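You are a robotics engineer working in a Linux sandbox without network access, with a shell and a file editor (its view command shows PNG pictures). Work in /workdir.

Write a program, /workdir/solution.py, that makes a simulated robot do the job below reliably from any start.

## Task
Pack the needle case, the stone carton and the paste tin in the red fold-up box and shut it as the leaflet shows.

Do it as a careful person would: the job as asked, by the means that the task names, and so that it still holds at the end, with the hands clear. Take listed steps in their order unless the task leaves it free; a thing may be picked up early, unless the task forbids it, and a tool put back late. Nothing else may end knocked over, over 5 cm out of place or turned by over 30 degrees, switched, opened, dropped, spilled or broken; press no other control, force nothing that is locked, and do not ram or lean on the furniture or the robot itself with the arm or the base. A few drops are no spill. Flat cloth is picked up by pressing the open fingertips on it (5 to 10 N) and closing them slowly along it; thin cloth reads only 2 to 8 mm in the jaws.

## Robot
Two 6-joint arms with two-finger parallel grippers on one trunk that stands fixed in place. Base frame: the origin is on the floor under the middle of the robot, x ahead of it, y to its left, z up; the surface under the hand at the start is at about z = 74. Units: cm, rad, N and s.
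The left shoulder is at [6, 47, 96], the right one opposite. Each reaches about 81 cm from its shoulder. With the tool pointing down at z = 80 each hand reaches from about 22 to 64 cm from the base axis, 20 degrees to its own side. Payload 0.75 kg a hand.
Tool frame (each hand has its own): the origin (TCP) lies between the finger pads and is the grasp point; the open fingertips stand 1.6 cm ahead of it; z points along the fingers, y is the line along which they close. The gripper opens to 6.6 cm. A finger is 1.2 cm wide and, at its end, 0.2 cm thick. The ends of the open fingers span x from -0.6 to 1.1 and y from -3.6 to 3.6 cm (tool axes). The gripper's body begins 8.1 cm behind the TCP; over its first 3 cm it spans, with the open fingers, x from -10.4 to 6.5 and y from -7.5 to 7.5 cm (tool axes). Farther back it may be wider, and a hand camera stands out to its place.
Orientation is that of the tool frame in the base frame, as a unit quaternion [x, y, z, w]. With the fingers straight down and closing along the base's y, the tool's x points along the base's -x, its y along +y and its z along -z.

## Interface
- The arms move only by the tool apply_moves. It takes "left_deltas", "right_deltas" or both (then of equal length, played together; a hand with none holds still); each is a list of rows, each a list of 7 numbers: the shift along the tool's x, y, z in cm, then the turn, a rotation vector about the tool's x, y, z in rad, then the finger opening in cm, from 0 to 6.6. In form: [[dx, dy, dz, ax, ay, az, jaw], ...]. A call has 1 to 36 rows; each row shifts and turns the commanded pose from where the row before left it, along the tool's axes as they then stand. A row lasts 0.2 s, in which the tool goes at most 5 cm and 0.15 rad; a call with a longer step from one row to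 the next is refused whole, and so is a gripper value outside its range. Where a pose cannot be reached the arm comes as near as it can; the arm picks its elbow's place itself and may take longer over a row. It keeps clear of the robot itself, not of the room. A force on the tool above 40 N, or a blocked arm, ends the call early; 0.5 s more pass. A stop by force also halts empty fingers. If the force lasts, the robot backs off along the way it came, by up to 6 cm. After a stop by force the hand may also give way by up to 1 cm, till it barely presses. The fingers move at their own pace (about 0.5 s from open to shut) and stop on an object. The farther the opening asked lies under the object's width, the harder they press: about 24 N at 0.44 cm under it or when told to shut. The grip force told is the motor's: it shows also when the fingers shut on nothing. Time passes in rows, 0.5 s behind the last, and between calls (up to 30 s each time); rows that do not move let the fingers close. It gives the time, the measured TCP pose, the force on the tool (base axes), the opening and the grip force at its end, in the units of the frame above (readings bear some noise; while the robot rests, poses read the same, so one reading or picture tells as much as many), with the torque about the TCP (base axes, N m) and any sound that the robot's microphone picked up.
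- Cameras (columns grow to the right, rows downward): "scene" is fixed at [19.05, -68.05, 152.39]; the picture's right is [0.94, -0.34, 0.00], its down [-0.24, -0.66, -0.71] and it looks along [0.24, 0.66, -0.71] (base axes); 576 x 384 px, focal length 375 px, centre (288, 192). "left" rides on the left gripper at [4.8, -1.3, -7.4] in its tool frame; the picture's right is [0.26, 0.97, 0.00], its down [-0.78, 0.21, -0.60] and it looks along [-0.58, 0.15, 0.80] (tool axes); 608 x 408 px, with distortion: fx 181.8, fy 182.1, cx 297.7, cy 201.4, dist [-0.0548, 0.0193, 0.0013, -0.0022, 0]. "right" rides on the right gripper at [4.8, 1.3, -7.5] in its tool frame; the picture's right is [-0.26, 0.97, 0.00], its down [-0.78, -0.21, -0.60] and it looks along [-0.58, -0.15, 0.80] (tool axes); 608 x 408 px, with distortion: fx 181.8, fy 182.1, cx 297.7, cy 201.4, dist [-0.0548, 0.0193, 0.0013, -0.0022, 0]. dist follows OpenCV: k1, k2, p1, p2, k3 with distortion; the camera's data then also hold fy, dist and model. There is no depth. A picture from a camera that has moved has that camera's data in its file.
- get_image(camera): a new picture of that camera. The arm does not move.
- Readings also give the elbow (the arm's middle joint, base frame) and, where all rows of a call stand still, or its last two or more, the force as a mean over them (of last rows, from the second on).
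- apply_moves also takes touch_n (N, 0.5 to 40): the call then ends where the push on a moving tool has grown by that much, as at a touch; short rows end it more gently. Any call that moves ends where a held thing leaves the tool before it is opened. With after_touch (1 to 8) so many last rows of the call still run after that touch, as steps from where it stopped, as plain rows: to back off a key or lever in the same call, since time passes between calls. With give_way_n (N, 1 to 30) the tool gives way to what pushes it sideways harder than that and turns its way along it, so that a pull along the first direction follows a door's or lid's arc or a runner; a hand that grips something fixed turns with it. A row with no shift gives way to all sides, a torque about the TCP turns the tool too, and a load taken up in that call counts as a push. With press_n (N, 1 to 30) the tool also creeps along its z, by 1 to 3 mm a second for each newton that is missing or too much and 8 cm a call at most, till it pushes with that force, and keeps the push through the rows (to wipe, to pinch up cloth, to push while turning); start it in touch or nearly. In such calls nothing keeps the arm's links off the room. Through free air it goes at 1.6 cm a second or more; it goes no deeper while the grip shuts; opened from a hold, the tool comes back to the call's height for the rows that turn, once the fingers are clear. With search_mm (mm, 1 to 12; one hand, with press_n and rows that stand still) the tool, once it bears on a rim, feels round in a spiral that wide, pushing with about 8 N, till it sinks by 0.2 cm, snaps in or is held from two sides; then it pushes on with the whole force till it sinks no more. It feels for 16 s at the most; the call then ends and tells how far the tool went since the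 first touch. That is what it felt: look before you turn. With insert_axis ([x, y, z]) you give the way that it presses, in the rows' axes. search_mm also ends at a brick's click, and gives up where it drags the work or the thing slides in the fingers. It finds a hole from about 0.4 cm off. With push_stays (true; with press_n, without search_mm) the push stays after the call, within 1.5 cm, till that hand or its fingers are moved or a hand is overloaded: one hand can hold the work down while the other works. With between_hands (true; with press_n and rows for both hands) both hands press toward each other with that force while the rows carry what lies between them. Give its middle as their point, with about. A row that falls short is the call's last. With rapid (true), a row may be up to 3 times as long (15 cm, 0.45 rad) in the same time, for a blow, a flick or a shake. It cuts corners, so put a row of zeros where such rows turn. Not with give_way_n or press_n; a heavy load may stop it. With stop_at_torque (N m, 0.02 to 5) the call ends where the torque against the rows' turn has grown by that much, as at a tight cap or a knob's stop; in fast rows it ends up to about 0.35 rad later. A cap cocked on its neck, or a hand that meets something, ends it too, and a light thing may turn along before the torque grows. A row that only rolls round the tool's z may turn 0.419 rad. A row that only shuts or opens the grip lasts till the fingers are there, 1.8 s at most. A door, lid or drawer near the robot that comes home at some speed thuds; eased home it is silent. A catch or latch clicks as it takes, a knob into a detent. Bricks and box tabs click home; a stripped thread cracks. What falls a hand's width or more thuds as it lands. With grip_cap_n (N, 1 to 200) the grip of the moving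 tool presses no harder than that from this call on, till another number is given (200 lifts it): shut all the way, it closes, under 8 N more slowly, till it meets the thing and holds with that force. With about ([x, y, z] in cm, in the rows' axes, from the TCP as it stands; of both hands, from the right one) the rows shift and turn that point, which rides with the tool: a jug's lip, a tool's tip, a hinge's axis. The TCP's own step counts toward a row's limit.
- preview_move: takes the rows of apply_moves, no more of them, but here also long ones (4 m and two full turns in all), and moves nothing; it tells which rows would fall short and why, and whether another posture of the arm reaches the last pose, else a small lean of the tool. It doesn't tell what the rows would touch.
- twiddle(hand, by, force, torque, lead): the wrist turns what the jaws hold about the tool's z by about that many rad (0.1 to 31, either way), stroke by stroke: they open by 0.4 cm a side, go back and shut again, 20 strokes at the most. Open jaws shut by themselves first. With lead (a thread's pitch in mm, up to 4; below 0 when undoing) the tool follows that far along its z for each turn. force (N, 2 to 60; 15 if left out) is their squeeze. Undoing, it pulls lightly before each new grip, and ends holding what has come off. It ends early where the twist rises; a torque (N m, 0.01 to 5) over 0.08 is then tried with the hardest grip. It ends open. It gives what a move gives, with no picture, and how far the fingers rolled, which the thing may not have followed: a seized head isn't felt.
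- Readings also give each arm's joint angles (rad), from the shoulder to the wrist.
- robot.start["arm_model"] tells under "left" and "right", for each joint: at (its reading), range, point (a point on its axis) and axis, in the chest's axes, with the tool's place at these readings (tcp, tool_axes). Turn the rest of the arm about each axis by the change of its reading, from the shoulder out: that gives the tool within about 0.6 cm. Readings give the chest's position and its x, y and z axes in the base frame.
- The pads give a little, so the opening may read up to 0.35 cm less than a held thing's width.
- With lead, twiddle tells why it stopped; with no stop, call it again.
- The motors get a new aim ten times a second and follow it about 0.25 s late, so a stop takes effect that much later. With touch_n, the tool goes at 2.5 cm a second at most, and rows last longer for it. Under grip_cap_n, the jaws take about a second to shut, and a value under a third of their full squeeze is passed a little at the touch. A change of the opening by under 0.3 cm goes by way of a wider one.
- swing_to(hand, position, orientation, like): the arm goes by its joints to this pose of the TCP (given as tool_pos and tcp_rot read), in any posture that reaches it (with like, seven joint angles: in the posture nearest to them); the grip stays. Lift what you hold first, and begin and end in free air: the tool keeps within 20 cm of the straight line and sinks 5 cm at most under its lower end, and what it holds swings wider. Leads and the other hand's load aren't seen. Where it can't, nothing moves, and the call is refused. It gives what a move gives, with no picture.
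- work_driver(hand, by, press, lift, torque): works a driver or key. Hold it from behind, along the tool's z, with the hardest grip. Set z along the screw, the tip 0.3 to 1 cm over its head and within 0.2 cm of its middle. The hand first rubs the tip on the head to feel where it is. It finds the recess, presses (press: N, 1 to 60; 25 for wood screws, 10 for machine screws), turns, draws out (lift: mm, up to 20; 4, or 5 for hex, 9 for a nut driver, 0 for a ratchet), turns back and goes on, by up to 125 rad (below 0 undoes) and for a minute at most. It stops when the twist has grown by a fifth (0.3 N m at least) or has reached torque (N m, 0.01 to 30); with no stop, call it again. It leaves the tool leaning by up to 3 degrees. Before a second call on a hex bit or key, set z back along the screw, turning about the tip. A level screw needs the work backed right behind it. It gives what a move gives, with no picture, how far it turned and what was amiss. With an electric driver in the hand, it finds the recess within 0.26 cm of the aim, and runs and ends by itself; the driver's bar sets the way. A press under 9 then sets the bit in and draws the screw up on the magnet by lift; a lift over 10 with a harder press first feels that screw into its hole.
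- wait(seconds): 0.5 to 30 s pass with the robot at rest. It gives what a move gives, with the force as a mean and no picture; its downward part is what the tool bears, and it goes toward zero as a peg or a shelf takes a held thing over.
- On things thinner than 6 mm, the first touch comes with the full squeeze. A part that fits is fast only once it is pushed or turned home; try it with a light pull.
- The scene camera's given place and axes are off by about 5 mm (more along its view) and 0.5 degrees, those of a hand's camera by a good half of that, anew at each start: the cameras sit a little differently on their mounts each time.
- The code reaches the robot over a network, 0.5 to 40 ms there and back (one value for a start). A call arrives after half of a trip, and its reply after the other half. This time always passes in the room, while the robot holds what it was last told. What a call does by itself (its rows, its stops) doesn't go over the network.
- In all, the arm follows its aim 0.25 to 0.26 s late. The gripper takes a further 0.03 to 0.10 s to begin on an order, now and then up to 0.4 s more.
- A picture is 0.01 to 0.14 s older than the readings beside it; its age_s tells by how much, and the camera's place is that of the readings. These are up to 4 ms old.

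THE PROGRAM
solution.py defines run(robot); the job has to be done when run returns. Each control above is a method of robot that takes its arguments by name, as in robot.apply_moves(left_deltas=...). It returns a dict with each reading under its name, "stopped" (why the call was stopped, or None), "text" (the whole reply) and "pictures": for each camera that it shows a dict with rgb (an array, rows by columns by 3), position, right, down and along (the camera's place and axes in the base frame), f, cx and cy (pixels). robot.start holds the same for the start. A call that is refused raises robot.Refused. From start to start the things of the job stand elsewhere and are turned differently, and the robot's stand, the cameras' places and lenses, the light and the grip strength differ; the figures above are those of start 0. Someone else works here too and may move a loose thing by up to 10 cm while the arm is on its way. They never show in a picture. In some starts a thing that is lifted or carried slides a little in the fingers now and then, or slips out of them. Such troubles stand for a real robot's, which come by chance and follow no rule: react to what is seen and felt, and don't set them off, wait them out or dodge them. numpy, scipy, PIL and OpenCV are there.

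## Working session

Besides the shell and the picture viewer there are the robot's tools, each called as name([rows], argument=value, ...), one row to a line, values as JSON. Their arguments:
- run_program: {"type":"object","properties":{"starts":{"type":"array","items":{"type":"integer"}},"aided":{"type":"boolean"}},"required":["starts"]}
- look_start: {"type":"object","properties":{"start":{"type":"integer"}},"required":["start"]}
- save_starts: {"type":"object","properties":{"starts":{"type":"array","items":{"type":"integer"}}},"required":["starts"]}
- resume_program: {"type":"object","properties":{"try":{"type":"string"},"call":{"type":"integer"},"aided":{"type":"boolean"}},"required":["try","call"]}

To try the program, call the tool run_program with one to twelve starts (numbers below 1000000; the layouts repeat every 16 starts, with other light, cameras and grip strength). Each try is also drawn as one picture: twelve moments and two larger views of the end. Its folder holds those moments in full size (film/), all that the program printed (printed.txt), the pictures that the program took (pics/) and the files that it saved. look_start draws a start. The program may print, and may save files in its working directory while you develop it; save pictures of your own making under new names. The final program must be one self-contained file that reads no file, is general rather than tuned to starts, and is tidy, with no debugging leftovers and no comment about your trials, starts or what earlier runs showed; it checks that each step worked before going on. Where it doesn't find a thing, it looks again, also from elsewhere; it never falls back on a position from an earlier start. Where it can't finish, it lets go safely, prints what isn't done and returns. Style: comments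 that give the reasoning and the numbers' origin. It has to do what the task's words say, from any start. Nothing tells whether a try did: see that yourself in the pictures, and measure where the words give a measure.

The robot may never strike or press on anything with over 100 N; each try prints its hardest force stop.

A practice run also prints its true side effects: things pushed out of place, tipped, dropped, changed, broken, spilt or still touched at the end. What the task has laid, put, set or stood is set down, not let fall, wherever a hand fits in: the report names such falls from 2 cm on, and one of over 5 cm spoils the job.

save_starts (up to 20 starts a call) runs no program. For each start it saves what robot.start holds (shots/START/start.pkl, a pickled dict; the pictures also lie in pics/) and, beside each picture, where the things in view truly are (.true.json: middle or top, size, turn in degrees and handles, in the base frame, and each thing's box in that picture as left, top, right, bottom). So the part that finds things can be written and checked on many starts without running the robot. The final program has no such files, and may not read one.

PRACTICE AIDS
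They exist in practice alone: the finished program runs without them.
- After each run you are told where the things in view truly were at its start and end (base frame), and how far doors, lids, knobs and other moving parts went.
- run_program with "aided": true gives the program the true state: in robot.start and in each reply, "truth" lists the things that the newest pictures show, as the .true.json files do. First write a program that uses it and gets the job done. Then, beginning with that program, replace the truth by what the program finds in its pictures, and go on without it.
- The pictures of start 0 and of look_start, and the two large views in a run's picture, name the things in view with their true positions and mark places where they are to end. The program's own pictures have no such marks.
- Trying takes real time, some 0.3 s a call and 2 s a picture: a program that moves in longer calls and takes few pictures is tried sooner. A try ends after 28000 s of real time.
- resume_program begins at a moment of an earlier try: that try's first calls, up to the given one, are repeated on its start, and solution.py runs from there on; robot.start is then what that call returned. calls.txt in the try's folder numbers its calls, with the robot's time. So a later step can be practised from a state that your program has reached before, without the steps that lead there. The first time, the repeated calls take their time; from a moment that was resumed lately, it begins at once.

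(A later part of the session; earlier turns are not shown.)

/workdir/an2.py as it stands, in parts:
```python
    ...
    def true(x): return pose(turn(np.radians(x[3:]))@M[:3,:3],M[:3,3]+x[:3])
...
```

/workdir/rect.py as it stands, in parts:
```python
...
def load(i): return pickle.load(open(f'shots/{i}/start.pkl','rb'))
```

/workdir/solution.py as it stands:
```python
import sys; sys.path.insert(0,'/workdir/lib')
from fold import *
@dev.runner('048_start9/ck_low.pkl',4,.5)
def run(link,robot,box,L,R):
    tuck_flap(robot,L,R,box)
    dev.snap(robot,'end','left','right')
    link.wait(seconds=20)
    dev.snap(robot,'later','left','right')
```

View /workdir/v/a.png

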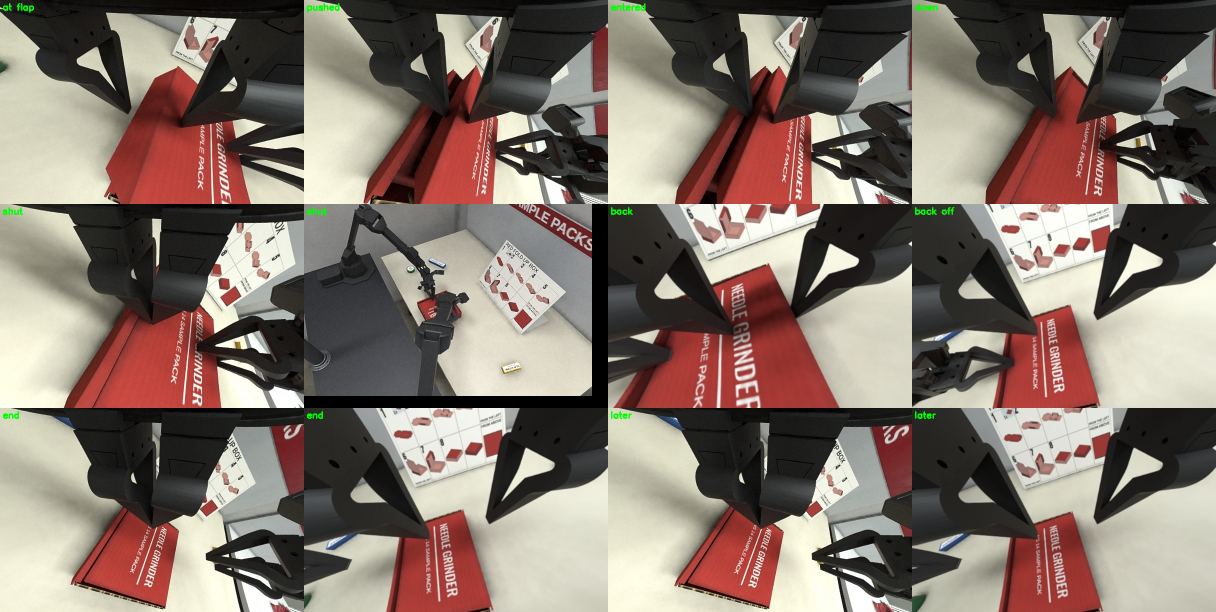

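```bash
cd /workdir && cat rect.py tops.py | head -60; python3 - <<'E'
import json,glob
for i in range(16):
    f=glob.glob(f'shots/{i}/pics/*scene.true.json') or glob.glob(f'shots/{i}/*scene.true.json')
    d=json.load(open(f[0]))
    d=d if isinstance(d,list) else d.get('things',d)
    if i==0: print([t for t in d if t['name'] in('leaflet','needle case','paste tin')], [t['name'] for t in d])
    print(i,[(t['name'][:6],t['centre'][:2],t.get('yaw')) for t in d if t['name'] in('needle case','paste tin','stone carton','leaflet','red fold-up box')])
E
```

```text
import pickle, json, cv2, numpy as np
def project(p,P):
    d=P-np.array(p['position']); 
    x=d@np.array(p['right']);y=d@np.array(p['down']);z=d@np.array(p['along'])
    z=np.where(z>1e-3,z,1e-3)
    x=x/z;y=y/z
    if 'dist' in p:
        k1,k2,p1,p2,k3=p['dist']; r2=np.minimum(x*x+y*y,6); g=1+k1*r2+k2*r2*r2
        x,y=x*g+2*p1*x*y+p2*(r2+2*x*x), y*g+p1*(r2+2*y*y)+2*p2*x*y
    return np.stack([p['f']*x+p['cx'],p.get('fy',p['f'])*y+p['cy']],-1)
def truth(i):
    t={}
    for c in ['scene','left','right']:
        for x in json.load(open(f'shots/{i}/pics/000_{c}.true.json'))['things']: t[x['name']]=x
    return t
def load(i): return pickle.load(open(f'shots/{i}/start.pkl','rb'))
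from rect import *
ims=[]
for i in range(16):
    s=load(i); p=s['pictures']['scene']
    k=3.4
    x,y=np.meshgrid(np.arange(90,0,-1/k),np.arange(65,-65,-1/k),indexing='ij')
    uv=project(p,np.stack([x,y,np.full_like(x,74)],-1)).astype(np.float32)
    im=cv2.remap(np.ascontiguousarray(p['rgb'][:,:,::-1]),uv[...,0],uv[...,1],cv2.INTER_LINEAR)
    for X in range(10,90,10): cv2.line(im,(0,int((90-X)*k)),(im.shape[1],int((90-X)*k)),(90,160,90) if X!=50 else (255,0,0),1)
    for Y in range(-60,70,20): cv2.line(im,(int((65-Y)*k),0),(int((65-Y)*k),im.shape[0]),(90,160,90) if Y else (255,0,0),1)
    cv2.putText(im,str(i),(5,20),0,.7,(0,255,255),2)
    ims.append(im)
cv2.imwrite('v/a.png',np.vstack([np.hstack(ims[j:j+4]) for j in range(0,16,4)]))
[{'name': 'needle case', 'centre': [61.8, 35.8, 74.9], 'size': [12.5, 3.4, 1.9], 'yaw': -69.0, 'tilt': 0, 'foot_top_z': [74.0, 75.9], 'box': [286, 110, 317, 133]}, {'name': 'paste tin', 'centre': [38.5, 33.5, 75.0], 'size': [5.4, 5.4, 2.0], 'yaw': -27.0, 'tilt': 0, 'foot_top_z': [74.0, 76.0], 'box': [231, 132, 246, 146]}] ['needle case', 'red fold-up box inside', 'stone carton', 'paste tin', 'red fold-up box', 'red fold-up box right side', 'red fold-up box right back ear', 'red fold-up box back wall', 'red fold-up box right lid wing', 'red fold-up box right front ear', 'red fold-up box inner wall', 'red fold-up box wall top', 'red fold-up box lid', 'red fold-up box front wall', 'red fold-up box left back ear', 'red fold-up box left side']
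0 [('needle', [61.8, 35.8], -69.0), ('stone ', [32.8, -36.1], 52.0), ('paste ', [38.5, 33.5], -27.0), ('red fo', [47.5, -3.1], -172.0)]
1 [('needle', [48.2, 27.7], 79.0), ('stone ', [31.1, -41.3], 70.0), ('paste ', [29.6, 30.1], -50.0), ('red fo', [28.0, 4.3], 174.0)]
2 [('needle', [50.5, 40.1], 136.0), ('stone ', [33.6, -40.3], 153.0), ('paste ', [38.2, 39.7], -34.0), ('red fo', [39.8, 13.0], 171.0)]
3 [('needle', [58.2, 40.7], 146.0), ('stone ', [61.3, -28.6], 70.0), ('paste ', [27.8, 49.3], -165.0), ('red fo', [40.6, 18.1], -155.0)]
4 [('needle', [50.1, 46.8], 2.0), ('stone ', [42.6, -25.7], -170.0), ('paste ', [31.7, 26.8], -32.0), ('red fo', [42.6, 5.4], 146.0)]
5 [('needle', [39.3, 44.4], 49.0), ('stone ', [56.5, -36.6], -174.0), ('paste ', [29.0, 23.5], -41.0), ('red fo', [39.7, 0.0], 165.0)]
6 [('needle', [48.3, 40.8], -31.0), ('stone ', [46.3, -38.0], 141.0), ('paste ', [36.6, 36.3], -40.0), ('red fo', [43.1, 3.7], -168.0)]
7 [('needle', [55.8, 36.1], 55.0), ('stone ', [49.1, -45.3], 44.0), ('paste ', [41.7, 33.9], -173.0), ('red fo', [42.2, 5.9], -168.0)]
8 [('needle', [31.0, 43.8], -97.0), ('stone ', [44.4, -32.9], -178.0), ('paste ', [28.1, 30.7], 120.0), ('red fo', [45.5, 10.5], 180.0)]
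9 [('needle', [55.4, 38.8], 116.0), ('stone ', [51.8, -41.3], 166.0), ('paste ', [37.2, 41.7], -68.0), ('red fo', [44.0, 9.6], -180.0)]
10 [('needle', [59.2, 33.6], 170.0), ('stone ', [47.3, -48.0], -102.0), ('paste ', [29.7, 32.2], 23.0), ('red fo', [36.6, 4.8], 159.0)]
11 [('needle', [55.8, 33.4], 68.0), ('stone ', [44.6, -34.3], -47.0), ('paste ', [35.0, 42.8], 132.0), ('red fo', [37.2, 11.6], 142.0)]
12 [('needle', [34.1, 28.9], 45.0), ('stone ', [39.7, -43.8], -6.0), ('paste ', [36.2, 40.5], -141.0), ('red fo', [45.2, 3.4], -170.0)]
13 [('needle', [42.9, 42.9], -117.0), ('stone ', [28.3, -50.7], -93.0), ('paste ', [31.7, 38.6], -74.0), ('red fo', [34.2, -4.4], -19.0)]
14 [('needle', [27.2, 36.3], 82.0), ('stone ', [46.8, -40.1], 171.0), ('paste ', [49.1, 26.5], -112.0), ('red fo', [37.5, 2.8], -177.0)]
15 [('needle', [65.9, 39.5], 152.0), ('stone ', [59.2, -35.2], -102.0), ('paste ', [40.3, 40.8], -91.0), ('red fo', [38.4, 12.4], -170.0)]
```

```bash
cd /workdir && python3 tops.py
```

```text
(no output)
```

View /workdir/v/a.png

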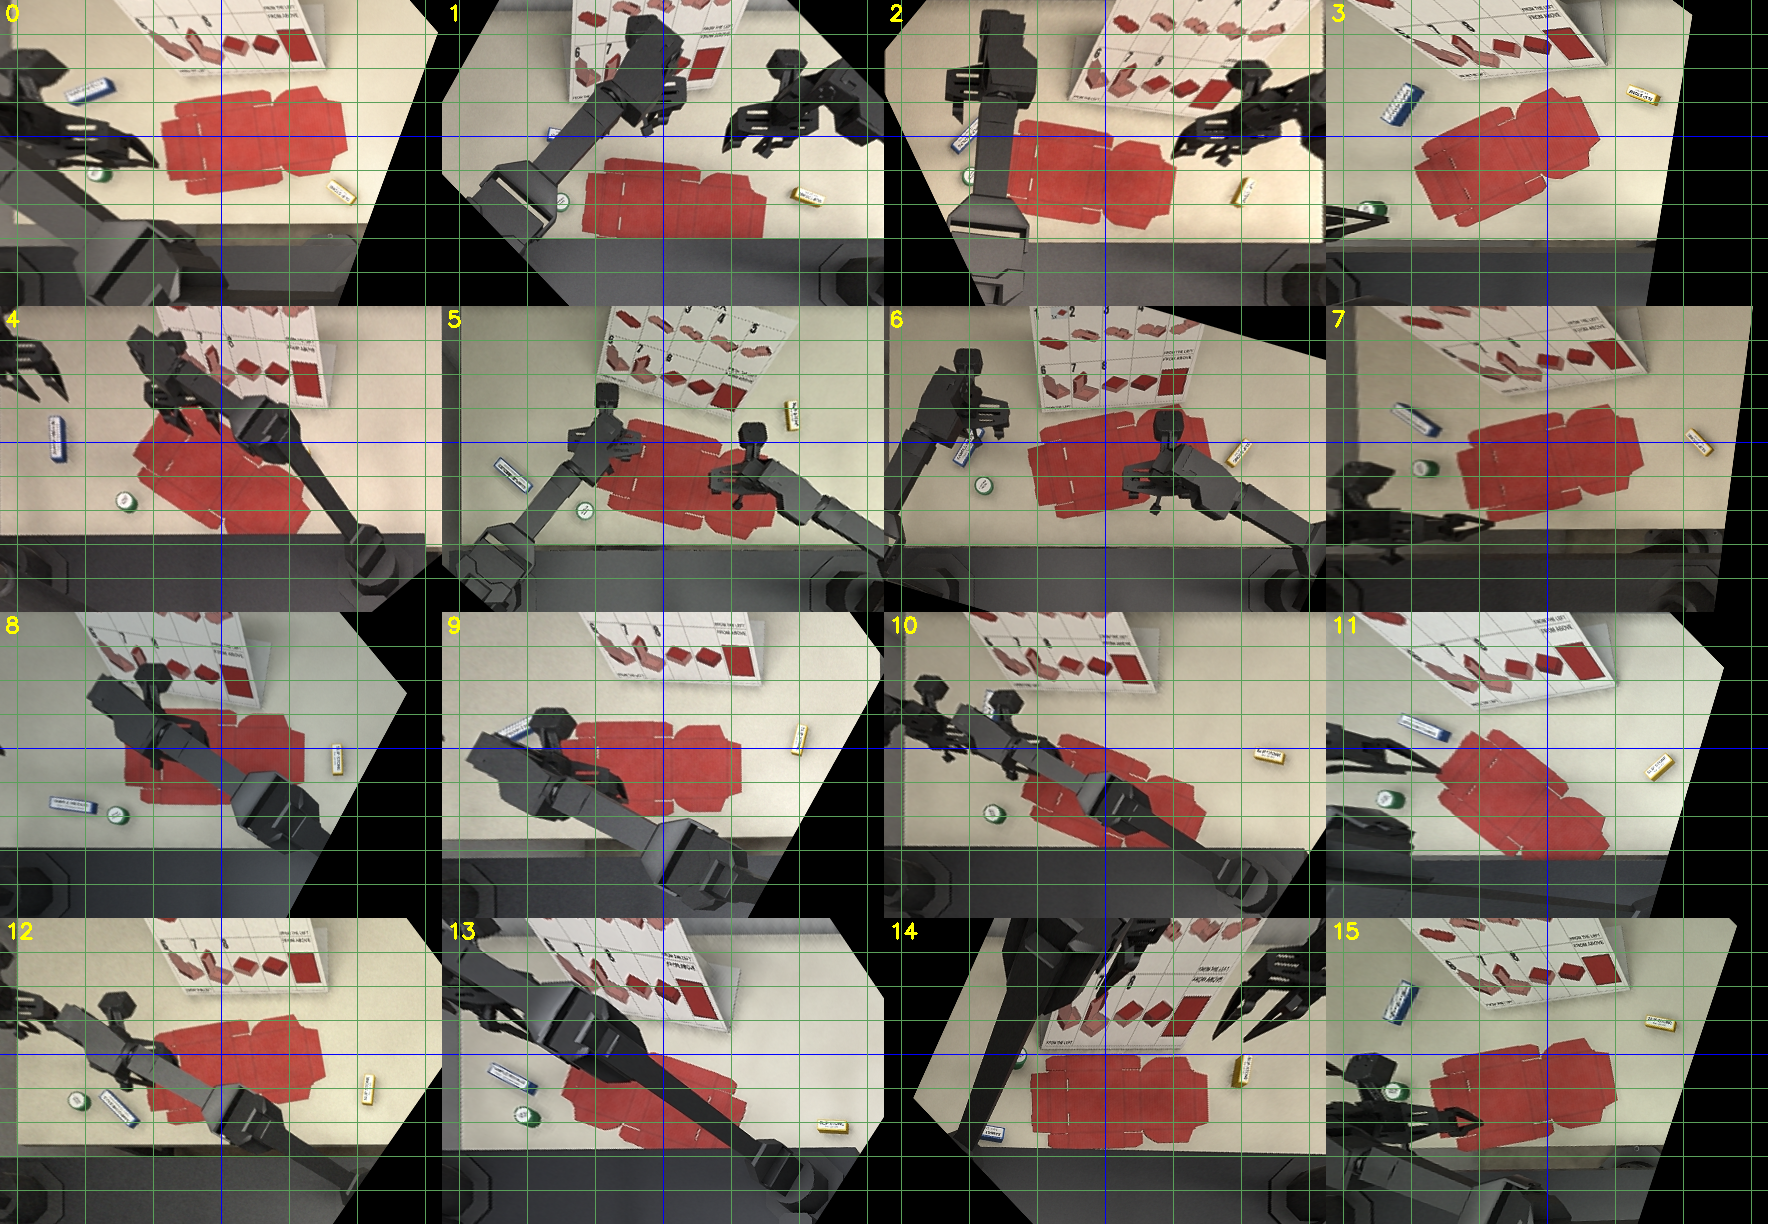

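```bash
cd /workdir && for r in 026 028 029 033 036 037; do echo "== $r"; tail -n +3 runs/${r}_start9/solution.py | cut -c1-190 | head -42; grep -h "TRUE" runs/${r}_start9/printed.txt | cut -c1-170 | head -12; done 2>/dev/null | head -190
```

```text
== 026
def run(r):
    link,(robot,box)=dev.load(r,'018_start9/ck_drag.pkl'); robot.link=link; link.robot=robot
    L,R=robot.arms
    look(robot,box,[L]); print(box.place); link.truth()
    robot.travel({L:raised(holding_pose(L,box.at(-12,-6,0)),12)})
    for name,s,holder,lifter in (('side+',1,R,L),('side-',-1,L,R)):
        C=crease_frame(box,name,0,inward=True)
        hold_down(robot,holder,box,(12.2*s,0,0),against=5*C[:3,0]); print(holder.force)
        heave(robot,lifter,C,23.11,45)
        lift(robot,holder)
        dev.snap(robot,'after','scene')
        look(robot,box,[holder],{name:10}); print(box.place,box.angles[name])
        robot.move(lifter,raised(lifter.goal,2))
    dev.save(link,'tipped',(robot,box))
    dev.finish(link,3,.7)
  TRUE  #37 t=81 [39.2, 7.9, 74.1] -179.0 tilt 0 {}
  TRUE half #47 t=101 [38.7, 8.3, 77.3] -178.0 tilt 20 {'back': 5.6, 'side+': 19.5, 'side-': 5.7, 'wing+': 1.7}
  TRUE top #49 t=104 [36.8, 8.3, 80.4] -178.0 tilt 43 {'back': 13.5, 'side+': 41.8, 'side-': 7.5, 'wing+': 4.7}
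  TRUE after #52 t=110 [39.5, 8.5, 74.2] -179.0 tilt 0 {'side+': 9.5, 'wing+': 1.5}
  TRUE half #63 t=127 [39.9, 8.6, 76.9] -179.0 tilt 18 {'back': 5.0, 'front': 1.7, 'side+': 29.9, 'side-': 17.4, 'wing+': 1.4}
  TRUE top #65 t=130 [41.4, 8.6, 79.8] -179.0 tilt 38 {'back': 11.8, 'front': 2.3, 'side+': 31.5, 'side-': 37.9, 'wing+': 1.4}
  TRUE after #68 t=136 [40.0, 8.5, 74.1] 179.0 tilt 0 {'side+': 14.6, 'side-': 10.8, 'wing+': '(1.4)', 'wing-': 1.4}
== 028
def run(r):
    link,(robot,box)=dev.load(r,'026_start9/ck_tipped.pkl'); robot.link=link; link.robot=robot
    L,R=robot.arms
    box.angles['side+']=14.6
    robot.travel({R:raised(holding_pose(R,box,(5,6,0)),12)})
    def wall(name,s,mid,length,holder,lifter):
        y=2*holder.side
        C=crease_frame(box,name,mid+y)
        hold_down(robot,holder,box,(-4.5*s,mid-y,0),against=4*C[:3,0],height=9); print(holder.force)
        sweep(robot,lifter,C,length,box.angles[name],148)
        lift(robot,holder,9)
        box.angles[name]=78
        dev.snap(robot,'after','scene')
        look(robot,box,[holder],{name:10}); print(box.place,box.angles[name])
    wall('side-',-1,0,4.83,R,L)
    robot.travel({R:raised(holding_pose(R,box,(12,6,0)),9)})
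    wall('side+',1,0,4.83,L,R)
    dev.save(link,'sides',(robot,box))
    robot.travel({R:raised(holding_pose(R,box,(-12,22,0)),12)})
    for name,s,holder,lifter in (('wing+',1,L,R),('wing-',-1,R,L)):
        C=crease_frame(box,name,22,inward=True)
        hold_down(robot,holder,box,(11.2*s,22,0),against=5*C[:3,0],height=10,tilt=28); print(holder.force)
        heave(robot,lifter,C,21.43,48)
        lift(robot,holder)
        dev.snap(robot,'after','scene')
        box.angles[name]=12
        look(robot,box,[holder],{name:10}); print(box.place,box.angles[name])
    dev.save(link,'wtip',(robot,box))
    dev.finish(link,4,.55)
  TRUE held #80 t=164 [39.8, 8.6, 74.1] -180.0 tilt 0 {'back ear-': -12.8, 'front ear-': -12.8, 'side+': 14.6, 'side-': 140.7, 'wing+': '(1.4)', 'wing-': '(1.4)'}
  TRUE after #83 t=170 [40.0, 8.6, 74.1] -180.0 tilt 0 {'back ear-': -1.0, 'front ear-': -1.1, 'side+': 14.6, 'side-': 83.4, 'wing+': '(1.4)', 'wing-': '(1.4)'}
  TRUE held #94 t=196 [39.9, 8.7, 74.1] -180.0 tilt 0 {'back ear+': -17.1, 'back ear-': -1.0, 'front ear+': -17.1, 'front ear-': -1.1, 'side+': 142.3, 'side-': 83.3, 'win
  TRUE after #97 t=202 [39.9, 8.7, 74.2] -180.0 tilt 0 {'back ear+': -4.7, 'back ear-': -1.0, 'front ear+': -4.7, 'front ear-': -1.1, 'side+': 84.3, 'side-': 83.3, 'wing+
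  TRUE top #109 t=226 [37.1, 8.4, 81.1] 180.0 tilt 49 {'back ear+': -2.0, 'back ear-': -1.0, 'front ear+': -3.6, 'front ear-': -1.0, 'side+': 83.8, 'side-': 83.3, 'wing+'
  TRUE after #112 t=232 [40.5, 8.0, 74.2] 179.0 tilt 0 {'back ear+': -2.6, 'back ear-': -1.0, 'front ear+': -3.6, 'front ear-': -1.0, 'side+': 83.6, 'side-': 82.9, 'wing+
  TRUE top #123 t=252 [43.1, 8.1, 80.6] 180.0 tilt 44 {'back ear+': -2.7, 'back ear-': -1.0, 'front ear+': -3.6, 'front ear-': '(-1)', 'side+': 83.6, 'side-': 82.8, 'wing
  TRUE after #126 t=258 [40.2, 7.9, 74.2] -178.0 tilt 0 {'back ear+': -2.7, 'back ear-': -1.0, 'front ear+': -3.6, 'front ear-': '(-1)', 'side+': 83.6, 'side-': 82.7, 'wi
== 029
def run(r):
    link,(robot,box)=dev.load(r,'028_start9/ck_wtip.pkl'); robot.link=link; link.robot=robot
    L,R=robot.arms
    box.angles['wing+']=15; box.angles['wing-']=12
    def wall(name,s,mid,length,holder,lifter):
        y=2*holder.side
        C=crease_frame(box,name,mid+y)
        hold_down(robot,holder,box,(-4.5*s,mid-y,0),against=4*C[:3,0],height=9); print(holder.force)
        sweep(robot,lifter,C,length,box.angles[name],158)
        lift(robot,holder,9)
        box.angles[name]=85
        look(robot,box,[holder],{name:10}); print(box.place,box.angles[name]); link.truth()
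    wall('wing-',-1,22,4.07,L,R)
    robot.travel({L:raised(holding_pose(L,box,(12,18,0)),9)})
    wall('wing+',1,22,4.07,R,L)
    dev.save(link,'wings',(robot,box))
    robot.travel({L:raised(holding_pose(L,box,(9,-12,0),15),9)})
    hold_down(robot,R,box,(0,7,0),force=15,height=9)
    for name in ('front ear+','front ear-'): fold_ear(robot,L,box,name)
    lift(robot,R,9)
    robot.travel({R:raised(holding_pose(R,box,(9,13,0),15),9)})
    hold_down(robot,L,box,(0,-5,0),force=15,height=9)
    for name in ('back ear+','back ear-'): fold_ear(robot,R,box,name)
    lift(robot,L,9)
    look(robot,box,[L]); print(box.place); link.truth()
    dev.save(link,'ears',(robot,box))
    robot.travel({L:raised(holding_pose(L,box,(0,-18,0),15),9)})
    C=crease_frame(box,'front',0)
    hold_down(robot,R,box,(0,3,0),against=5*C[:3,0],height=9,tilt=36)
    heave(robot,L,C,10.14,55,tilts=(0,8,16))
    box.angles['front']=24
    look(robot,box,[L],{'front':10}); print(box.place,box.angles['front']); link.truth()
    dev.save(link,'strip',(robot,box))
    roll_front(robot,L,box)
    lift(robot,R,9)
    dev.snap(robot,'end','left','scene')
    dev.save(link,'front',(robot,box))
    dev.finish(link,4,.55)
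  TRUE held #136 t=282 [40.3, 8.2, 74.2] -179.0 tilt 0 {'back ear+': -2.7, 'front ear+': '(-3.6)', 'front ear-': '(-1)', 'side+': 83.6, 'side-': 82.7, 'wing+': 15.3, 'win
  TRUE  #139 t=288 [40.3, 8.1, 74.2] -179.0 tilt 0 {'back ear+': -2.7, 'front ear+': '(-3.6)', 'front ear-': '(-1)', 'side+': 83.6, 'side-': 82.7, 'wing+': 15.3, 'wing-':
  TRUE held #149 t=314 [40.1, 8.1, 74.2] -179.0 tilt 0 {'back ear+': -2.7, 'front ear+': '(-3.6)', 'front ear-': '(-1)', 'side+': 83.6, 'side-': 82.6, 'wing+': 164.1, 'wi
  TRUE  #152 t=319 [40.1, 8.0, 74.2] -179.0 tilt 0 {'back ear+': -2.7, 'front ear+': '(-3.6)', 'front ear-': '(-1)', 'side+': 83.6, 'side-': 82.6, 'wing+': 97.7, 'wing-':
  TRUE front ear+ #160 t=337 [40.1, 7.8, 74.1] -180.0 tilt 0 {'back ear+': -5.3, 'front ear+': -1.2, 'front ear-': '(-1)', 'inner': 1.1, 'side+': 130.2, 'side-': 82.6, 'w
  TRUE front ear- #165 t=350 [40.1, 7.8, 74.1] -180.0 tilt 0 {'back ear+': -5.3, 'front ear+': '(1.5)', 'inner': 1.1, 'side+': 84.3, 'side-': 121.7, 'wing+': 97.7, 'wing-
  TRUE back ear+ #175 t=371 [40.8, 8.4, 74.1] -176.0 tilt 0 {'front ear-': 1.3, 'side+': 114.3, 'side-': 83.3, 'wing+': 97.6, 'wing-': 101.9}
  TRUE back ear- #180 t=383 [40.8, 8.4, 74.1] -176.0 tilt 0 {'back ear+': 1.1, 'back ear-': 128.5, 'front ear-': 1.3, 'side+': 84.4, 'side-': 78.2, 'wing+': '(97.6)', 'wi
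  TRUE  #183 t=389 [40.8, 8.3, 74.1] -176.0 tilt 0 {'back ear+': '(1.1)', 'back ear-': 73.6, 'front ear-': 1.3, 'side+': 84.4, 'side-': 76.9, 'wing+': '(97.6)', 'wing-': 
  TRUE top #194 t=410 [40.8, 7.9, 74.1] -176.0 tilt 0 {'back ear+': 1.1, 'back ear-': 73.5, 'front ear-': 1.4, 'inner': -1.4, 'side+': 84.3, 'side-': 76.9, 'top': 11.8, '
  TRUE  #196 t=413 [40.7, 8.0, 74.1] -176.0 tilt 0 {'back ear+': 1.1, 'back ear-': 73.5, 'front ear-': 1.4, 'inner': -1.4, 'side+': 84.3, 'side-': 76.9, 'top': 11.8, 'win
  TRUE up #200 t=421 [40.8, 8.0, 74.1] -176.0 tilt 0 {'back ear+': 1.1, 'back ear-': 73.5, 'front ear-': 1.4, 'side+': 84.3, 'side-': 76.9, 'top': 12.5, 'wing+': '(97.6)'
== 033
@dev.runner('032_start9/ck_fears.pkl',4,.5)
def run(link,robot,box,L,R):
    robot.travel({R:raised(holding_pose(R,box,(9,13,0),15),9)})
    hold_down(robot,L,box,(0,-6,0),force=15,height=9)
    for name in ('back ear+','back ear-'): 
        fold_ear(robot,R,box,name,final=115,hold=1); squeeze_ear(robot,R,box,name)
    dev.SNAPS.clear()
    lift(robot,L,9)
    look(robot,box,[L]); print(box.place); link.truth()
    dev.save(link,'ears',(robot,box))
    robot.travel({L:raised(holding_pose(L,box,(0,-18,0),15),9)})
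    C=crease_frame(box,'top',-1)
    hold_down(robot,R,box,(2.5,4,0),against=4*C[:3,0],height=9,tilt=40)
    heave(robot,L,C,5.35,72,push=10,tilts=(0,8,16))
    box.angles['top']=25
    look(robot,box,[L],{'top':10,'inner':5}); print(box.place,box.angles['top'],box.angles['inner']); link.truth()
    dev.save(link,'strip',(robot,box))
    sweep(robot,L,crease_frame(box,'top',-1),5.35,link.angles['top']+link.angles['inner'],150,push=4,tilts=(0,),lean=20,strength=2.5)
    box.angles['top']=80
    look(robot,box,[L],{'top':15,'inner':15}); print(box.place,box.angles['top'],box.angles['inner']); link.truth()
    box.angles.update(top=link.angles['top'],inner=link.angles['inner'])
    dev.save(link,'curl',(robot,box))
    pull_front(robot,L,box,-1)
    look(robot,box,[L],{'front':10,'top':10}); print(box.place,box.angles['front'],box.angles['top']); link.truth()
    box.angles.update(front=link.angles['front'])
    dev.save(link,'pulled',(robot,box))
    roll_front(robot,L,box,-1)
    lift(robot,R,9)
    dev.snap(robot,'end','left')
    dev.save(link,'front',(robot,box))
  TRUE back ear+ #184 t=414 [39.0, 1.6, 74.1] -179.0 tilt 0 {'back ear+': 107.6, 'back ear-': -0.9, 'front ear+': 78.5, 'front ear-': 79.9, 'side+': 83.3, 'side-': 75.7, 
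  TRUE back ear+ #189 t=434 [39.1, 1.6, 74.1] -179.0 tilt 0 {'back ear+': 153.6, 'side+': 81.8}
  TRUE back ear- #195 t=448 [39.1, 1.6, 74.1] -179.0 tilt 0 {'back ear+': 89.9, 'back ear-': 105.9, 'side+': 80.9, 'side-': 85.0}
  TRUE back ear- #200 t=467 [39.1, 1.6, 74.1] -179.0 tilt 0 {'back ear-': 154.5, 'side-': 78.7}
  TRUE  #203 t=472 [39.1, 1.6, 74.1] -179.0 tilt 0 {'back ear-': 91.6}
  TRUE top #214 t=493 [38.5, 1.3, 74.1] 179.0 tilt 0 {'inner': 0.9, 'side+': 92.1}
  TRUE  #216 t=496 [38.5, 1.3, 74.1] 179.0 tilt 0 {}
  TRUE held #222 t=516 [38.4, 1.4, 74.1] 179.0 tilt 0 {}
  TRUE  #224 t=518 [38.4, 1.4, 74.1] 179.0 tilt 0 {}
  TRUE pulled #228 t=526 [38.4, 1.4, 74.1] 179.0 tilt 0 {}
  TRUE  #230 t=530 [38.4, 1.4, 74.1] 179.0 tilt 0 {}
  TRUE up #234 t=537 [38.4, 1.4, 74.2] 179.0 tilt 0 {'top': -0.2}
== 036
@dev.runner('033_start9/ck_ears.pkl',4,.5)
def run(link,robot,box,L,R):
    robot.travel({L:raised(holding_pose(L,box,(0,-18,0),15),9)})
    C=crease_frame(box,'top',0)
    hold_down(robot,R,box,(0,3,0),force=27,against=7*C[:3,0],height=9,tilt=34)
    look(robot,box,[L]); print(box.place); link.truth()
    C=crease_frame(box,'top',0)
    heave(robot,L,C,5.35,72,push=(12,16,16),tilts=(0,8,16))
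    box.angles['top']=15; box.angles['inner']=10
    look(robot,box,[L],{'top':10,'inner':5}); print(box.place,box.angles['top'],box.angles['inner']); link.truth()
    dev.save(link,'strip',(robot,box))
    if link.angles['top']+link.angles['inner']<8: return
    sweep(robot,L,crease_frame(box,'top',0),5.35,link.angles['top']+link.angles['inner'],150,push=4,tilts=(0,),lean=20,strength=2.5)
    box.angles['top']=45; box.angles['inner']=40
    look(robot,box,[L],{'top':15,'inner':15}); print(box.place,box.angles['top'],box.angles['inner']); link.truth()
    box.angles.update(top=link.angles['top'],inner=link.angles['inner'])
    dev.save(link,'curl',(robot,box))
    if link.angles['top']+link.angles['inner']<50: return
    pull_front(robot,L,box,0)
    look(robot,box,[L],{'front':10,'top':10}); print(box.place,box.angles['front'],box.angles['top']); link.truth()
    box.angles.update(front=link.angles['front'])
    dev.save(link,'pulled',(robot,box))
    if link.angles['front']<8: return
    roll_front(robot,L,box,0)
    lift(robot,R,9)
    dev.snap(robot,'end','left')
    dev.save(link,'front',(robot,box))
  TRUE  #208 t=479 [39.1, 1.6, 74.1] -179.0 tilt 0 {'back ear+': 89.8, 'back ear-': 91.6, 'front ear+': 78.4, 'front ear-': 79.8, 'side+': 80.9, 'side-': 78.1, 'wing+': '
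  TRUE arc #216 t=489 [39.2, 1.4, 74.1] 180.0 tilt 0 {'front': 2.9, 'top': 0.8}
  TRUE arc #218 t=490 [39.1, 1.4, 74.1] -179.0 tilt 0 {'front': 4.1, 'inner': 1.8, 'top': 2.3}
  TRUE arc #220 t=492 [39.0, 1.4, 74.1] -179.0 tilt 0 {'front': 5.2, 'inner': 3.9, 'top': 4.5}
  TRUE arc #222 t=493 [39.0, 1.4, 74.1] -179.0 tilt 0 {'front': 3.6, 'inner': 11.2, 'top': 11.5}
  TRUE arc #224 t=494 [39.0, 1.4, 74.1] -179.0 tilt 0 {'front': -0.0, 'inner': 17.1, 'top': 17.8}
  TRUE top #226 t=497 [39.0, 1.3, 74.1] -179.0 tilt 0 {'inner': 18.4}
```

look_start(start=14)

```text
t: 0.0
left_tool_pos: [40.08, 22.7, 99.65]
left_tcp_rot: [0.0, 1.0, 0.004, -0.005]
left_wrist_force: [-0.3, 0.9, -0.4]
left_moment: [0.0, 0.0, 0.03]
left_grip_width: 6.59
left_finger_force: 0.1
left_joint angles: [0.62, 0.223, 0.0, 1.491, 0.0, 1.442, 0.618]
left_elbow: [16.09, 39.79, 123.9]
right_tool_pos: [33.98, -9.89, 97.94]
right_tcp_rot: [0.0, 1.0, -0.005, -0.003]
right_wrist_force: [0.0, -0.1, 1.1]
right_moment: [-0.04, 0.01, -0.02]
right_grip_width: 6.59
right_finger_force: 0.2
right_joint angles: [0.925, 0.391, 0.0, 1.299, 0.0, 1.464, 0.923]
right_elbow: [16.19, -33.51, 121.5]
chest position: [0.01, -0.01, 96.01]
chest axes: [[1.0, 0.0, 0.0], [0.0, 1.0, 0.0], [0.0, 0.0, 1.0]]
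pictures: runs/051_start14/pics/000_scene.png, runs/051_start14/pics/000_right.png, runs/051_start14/pics/000_left.png
```

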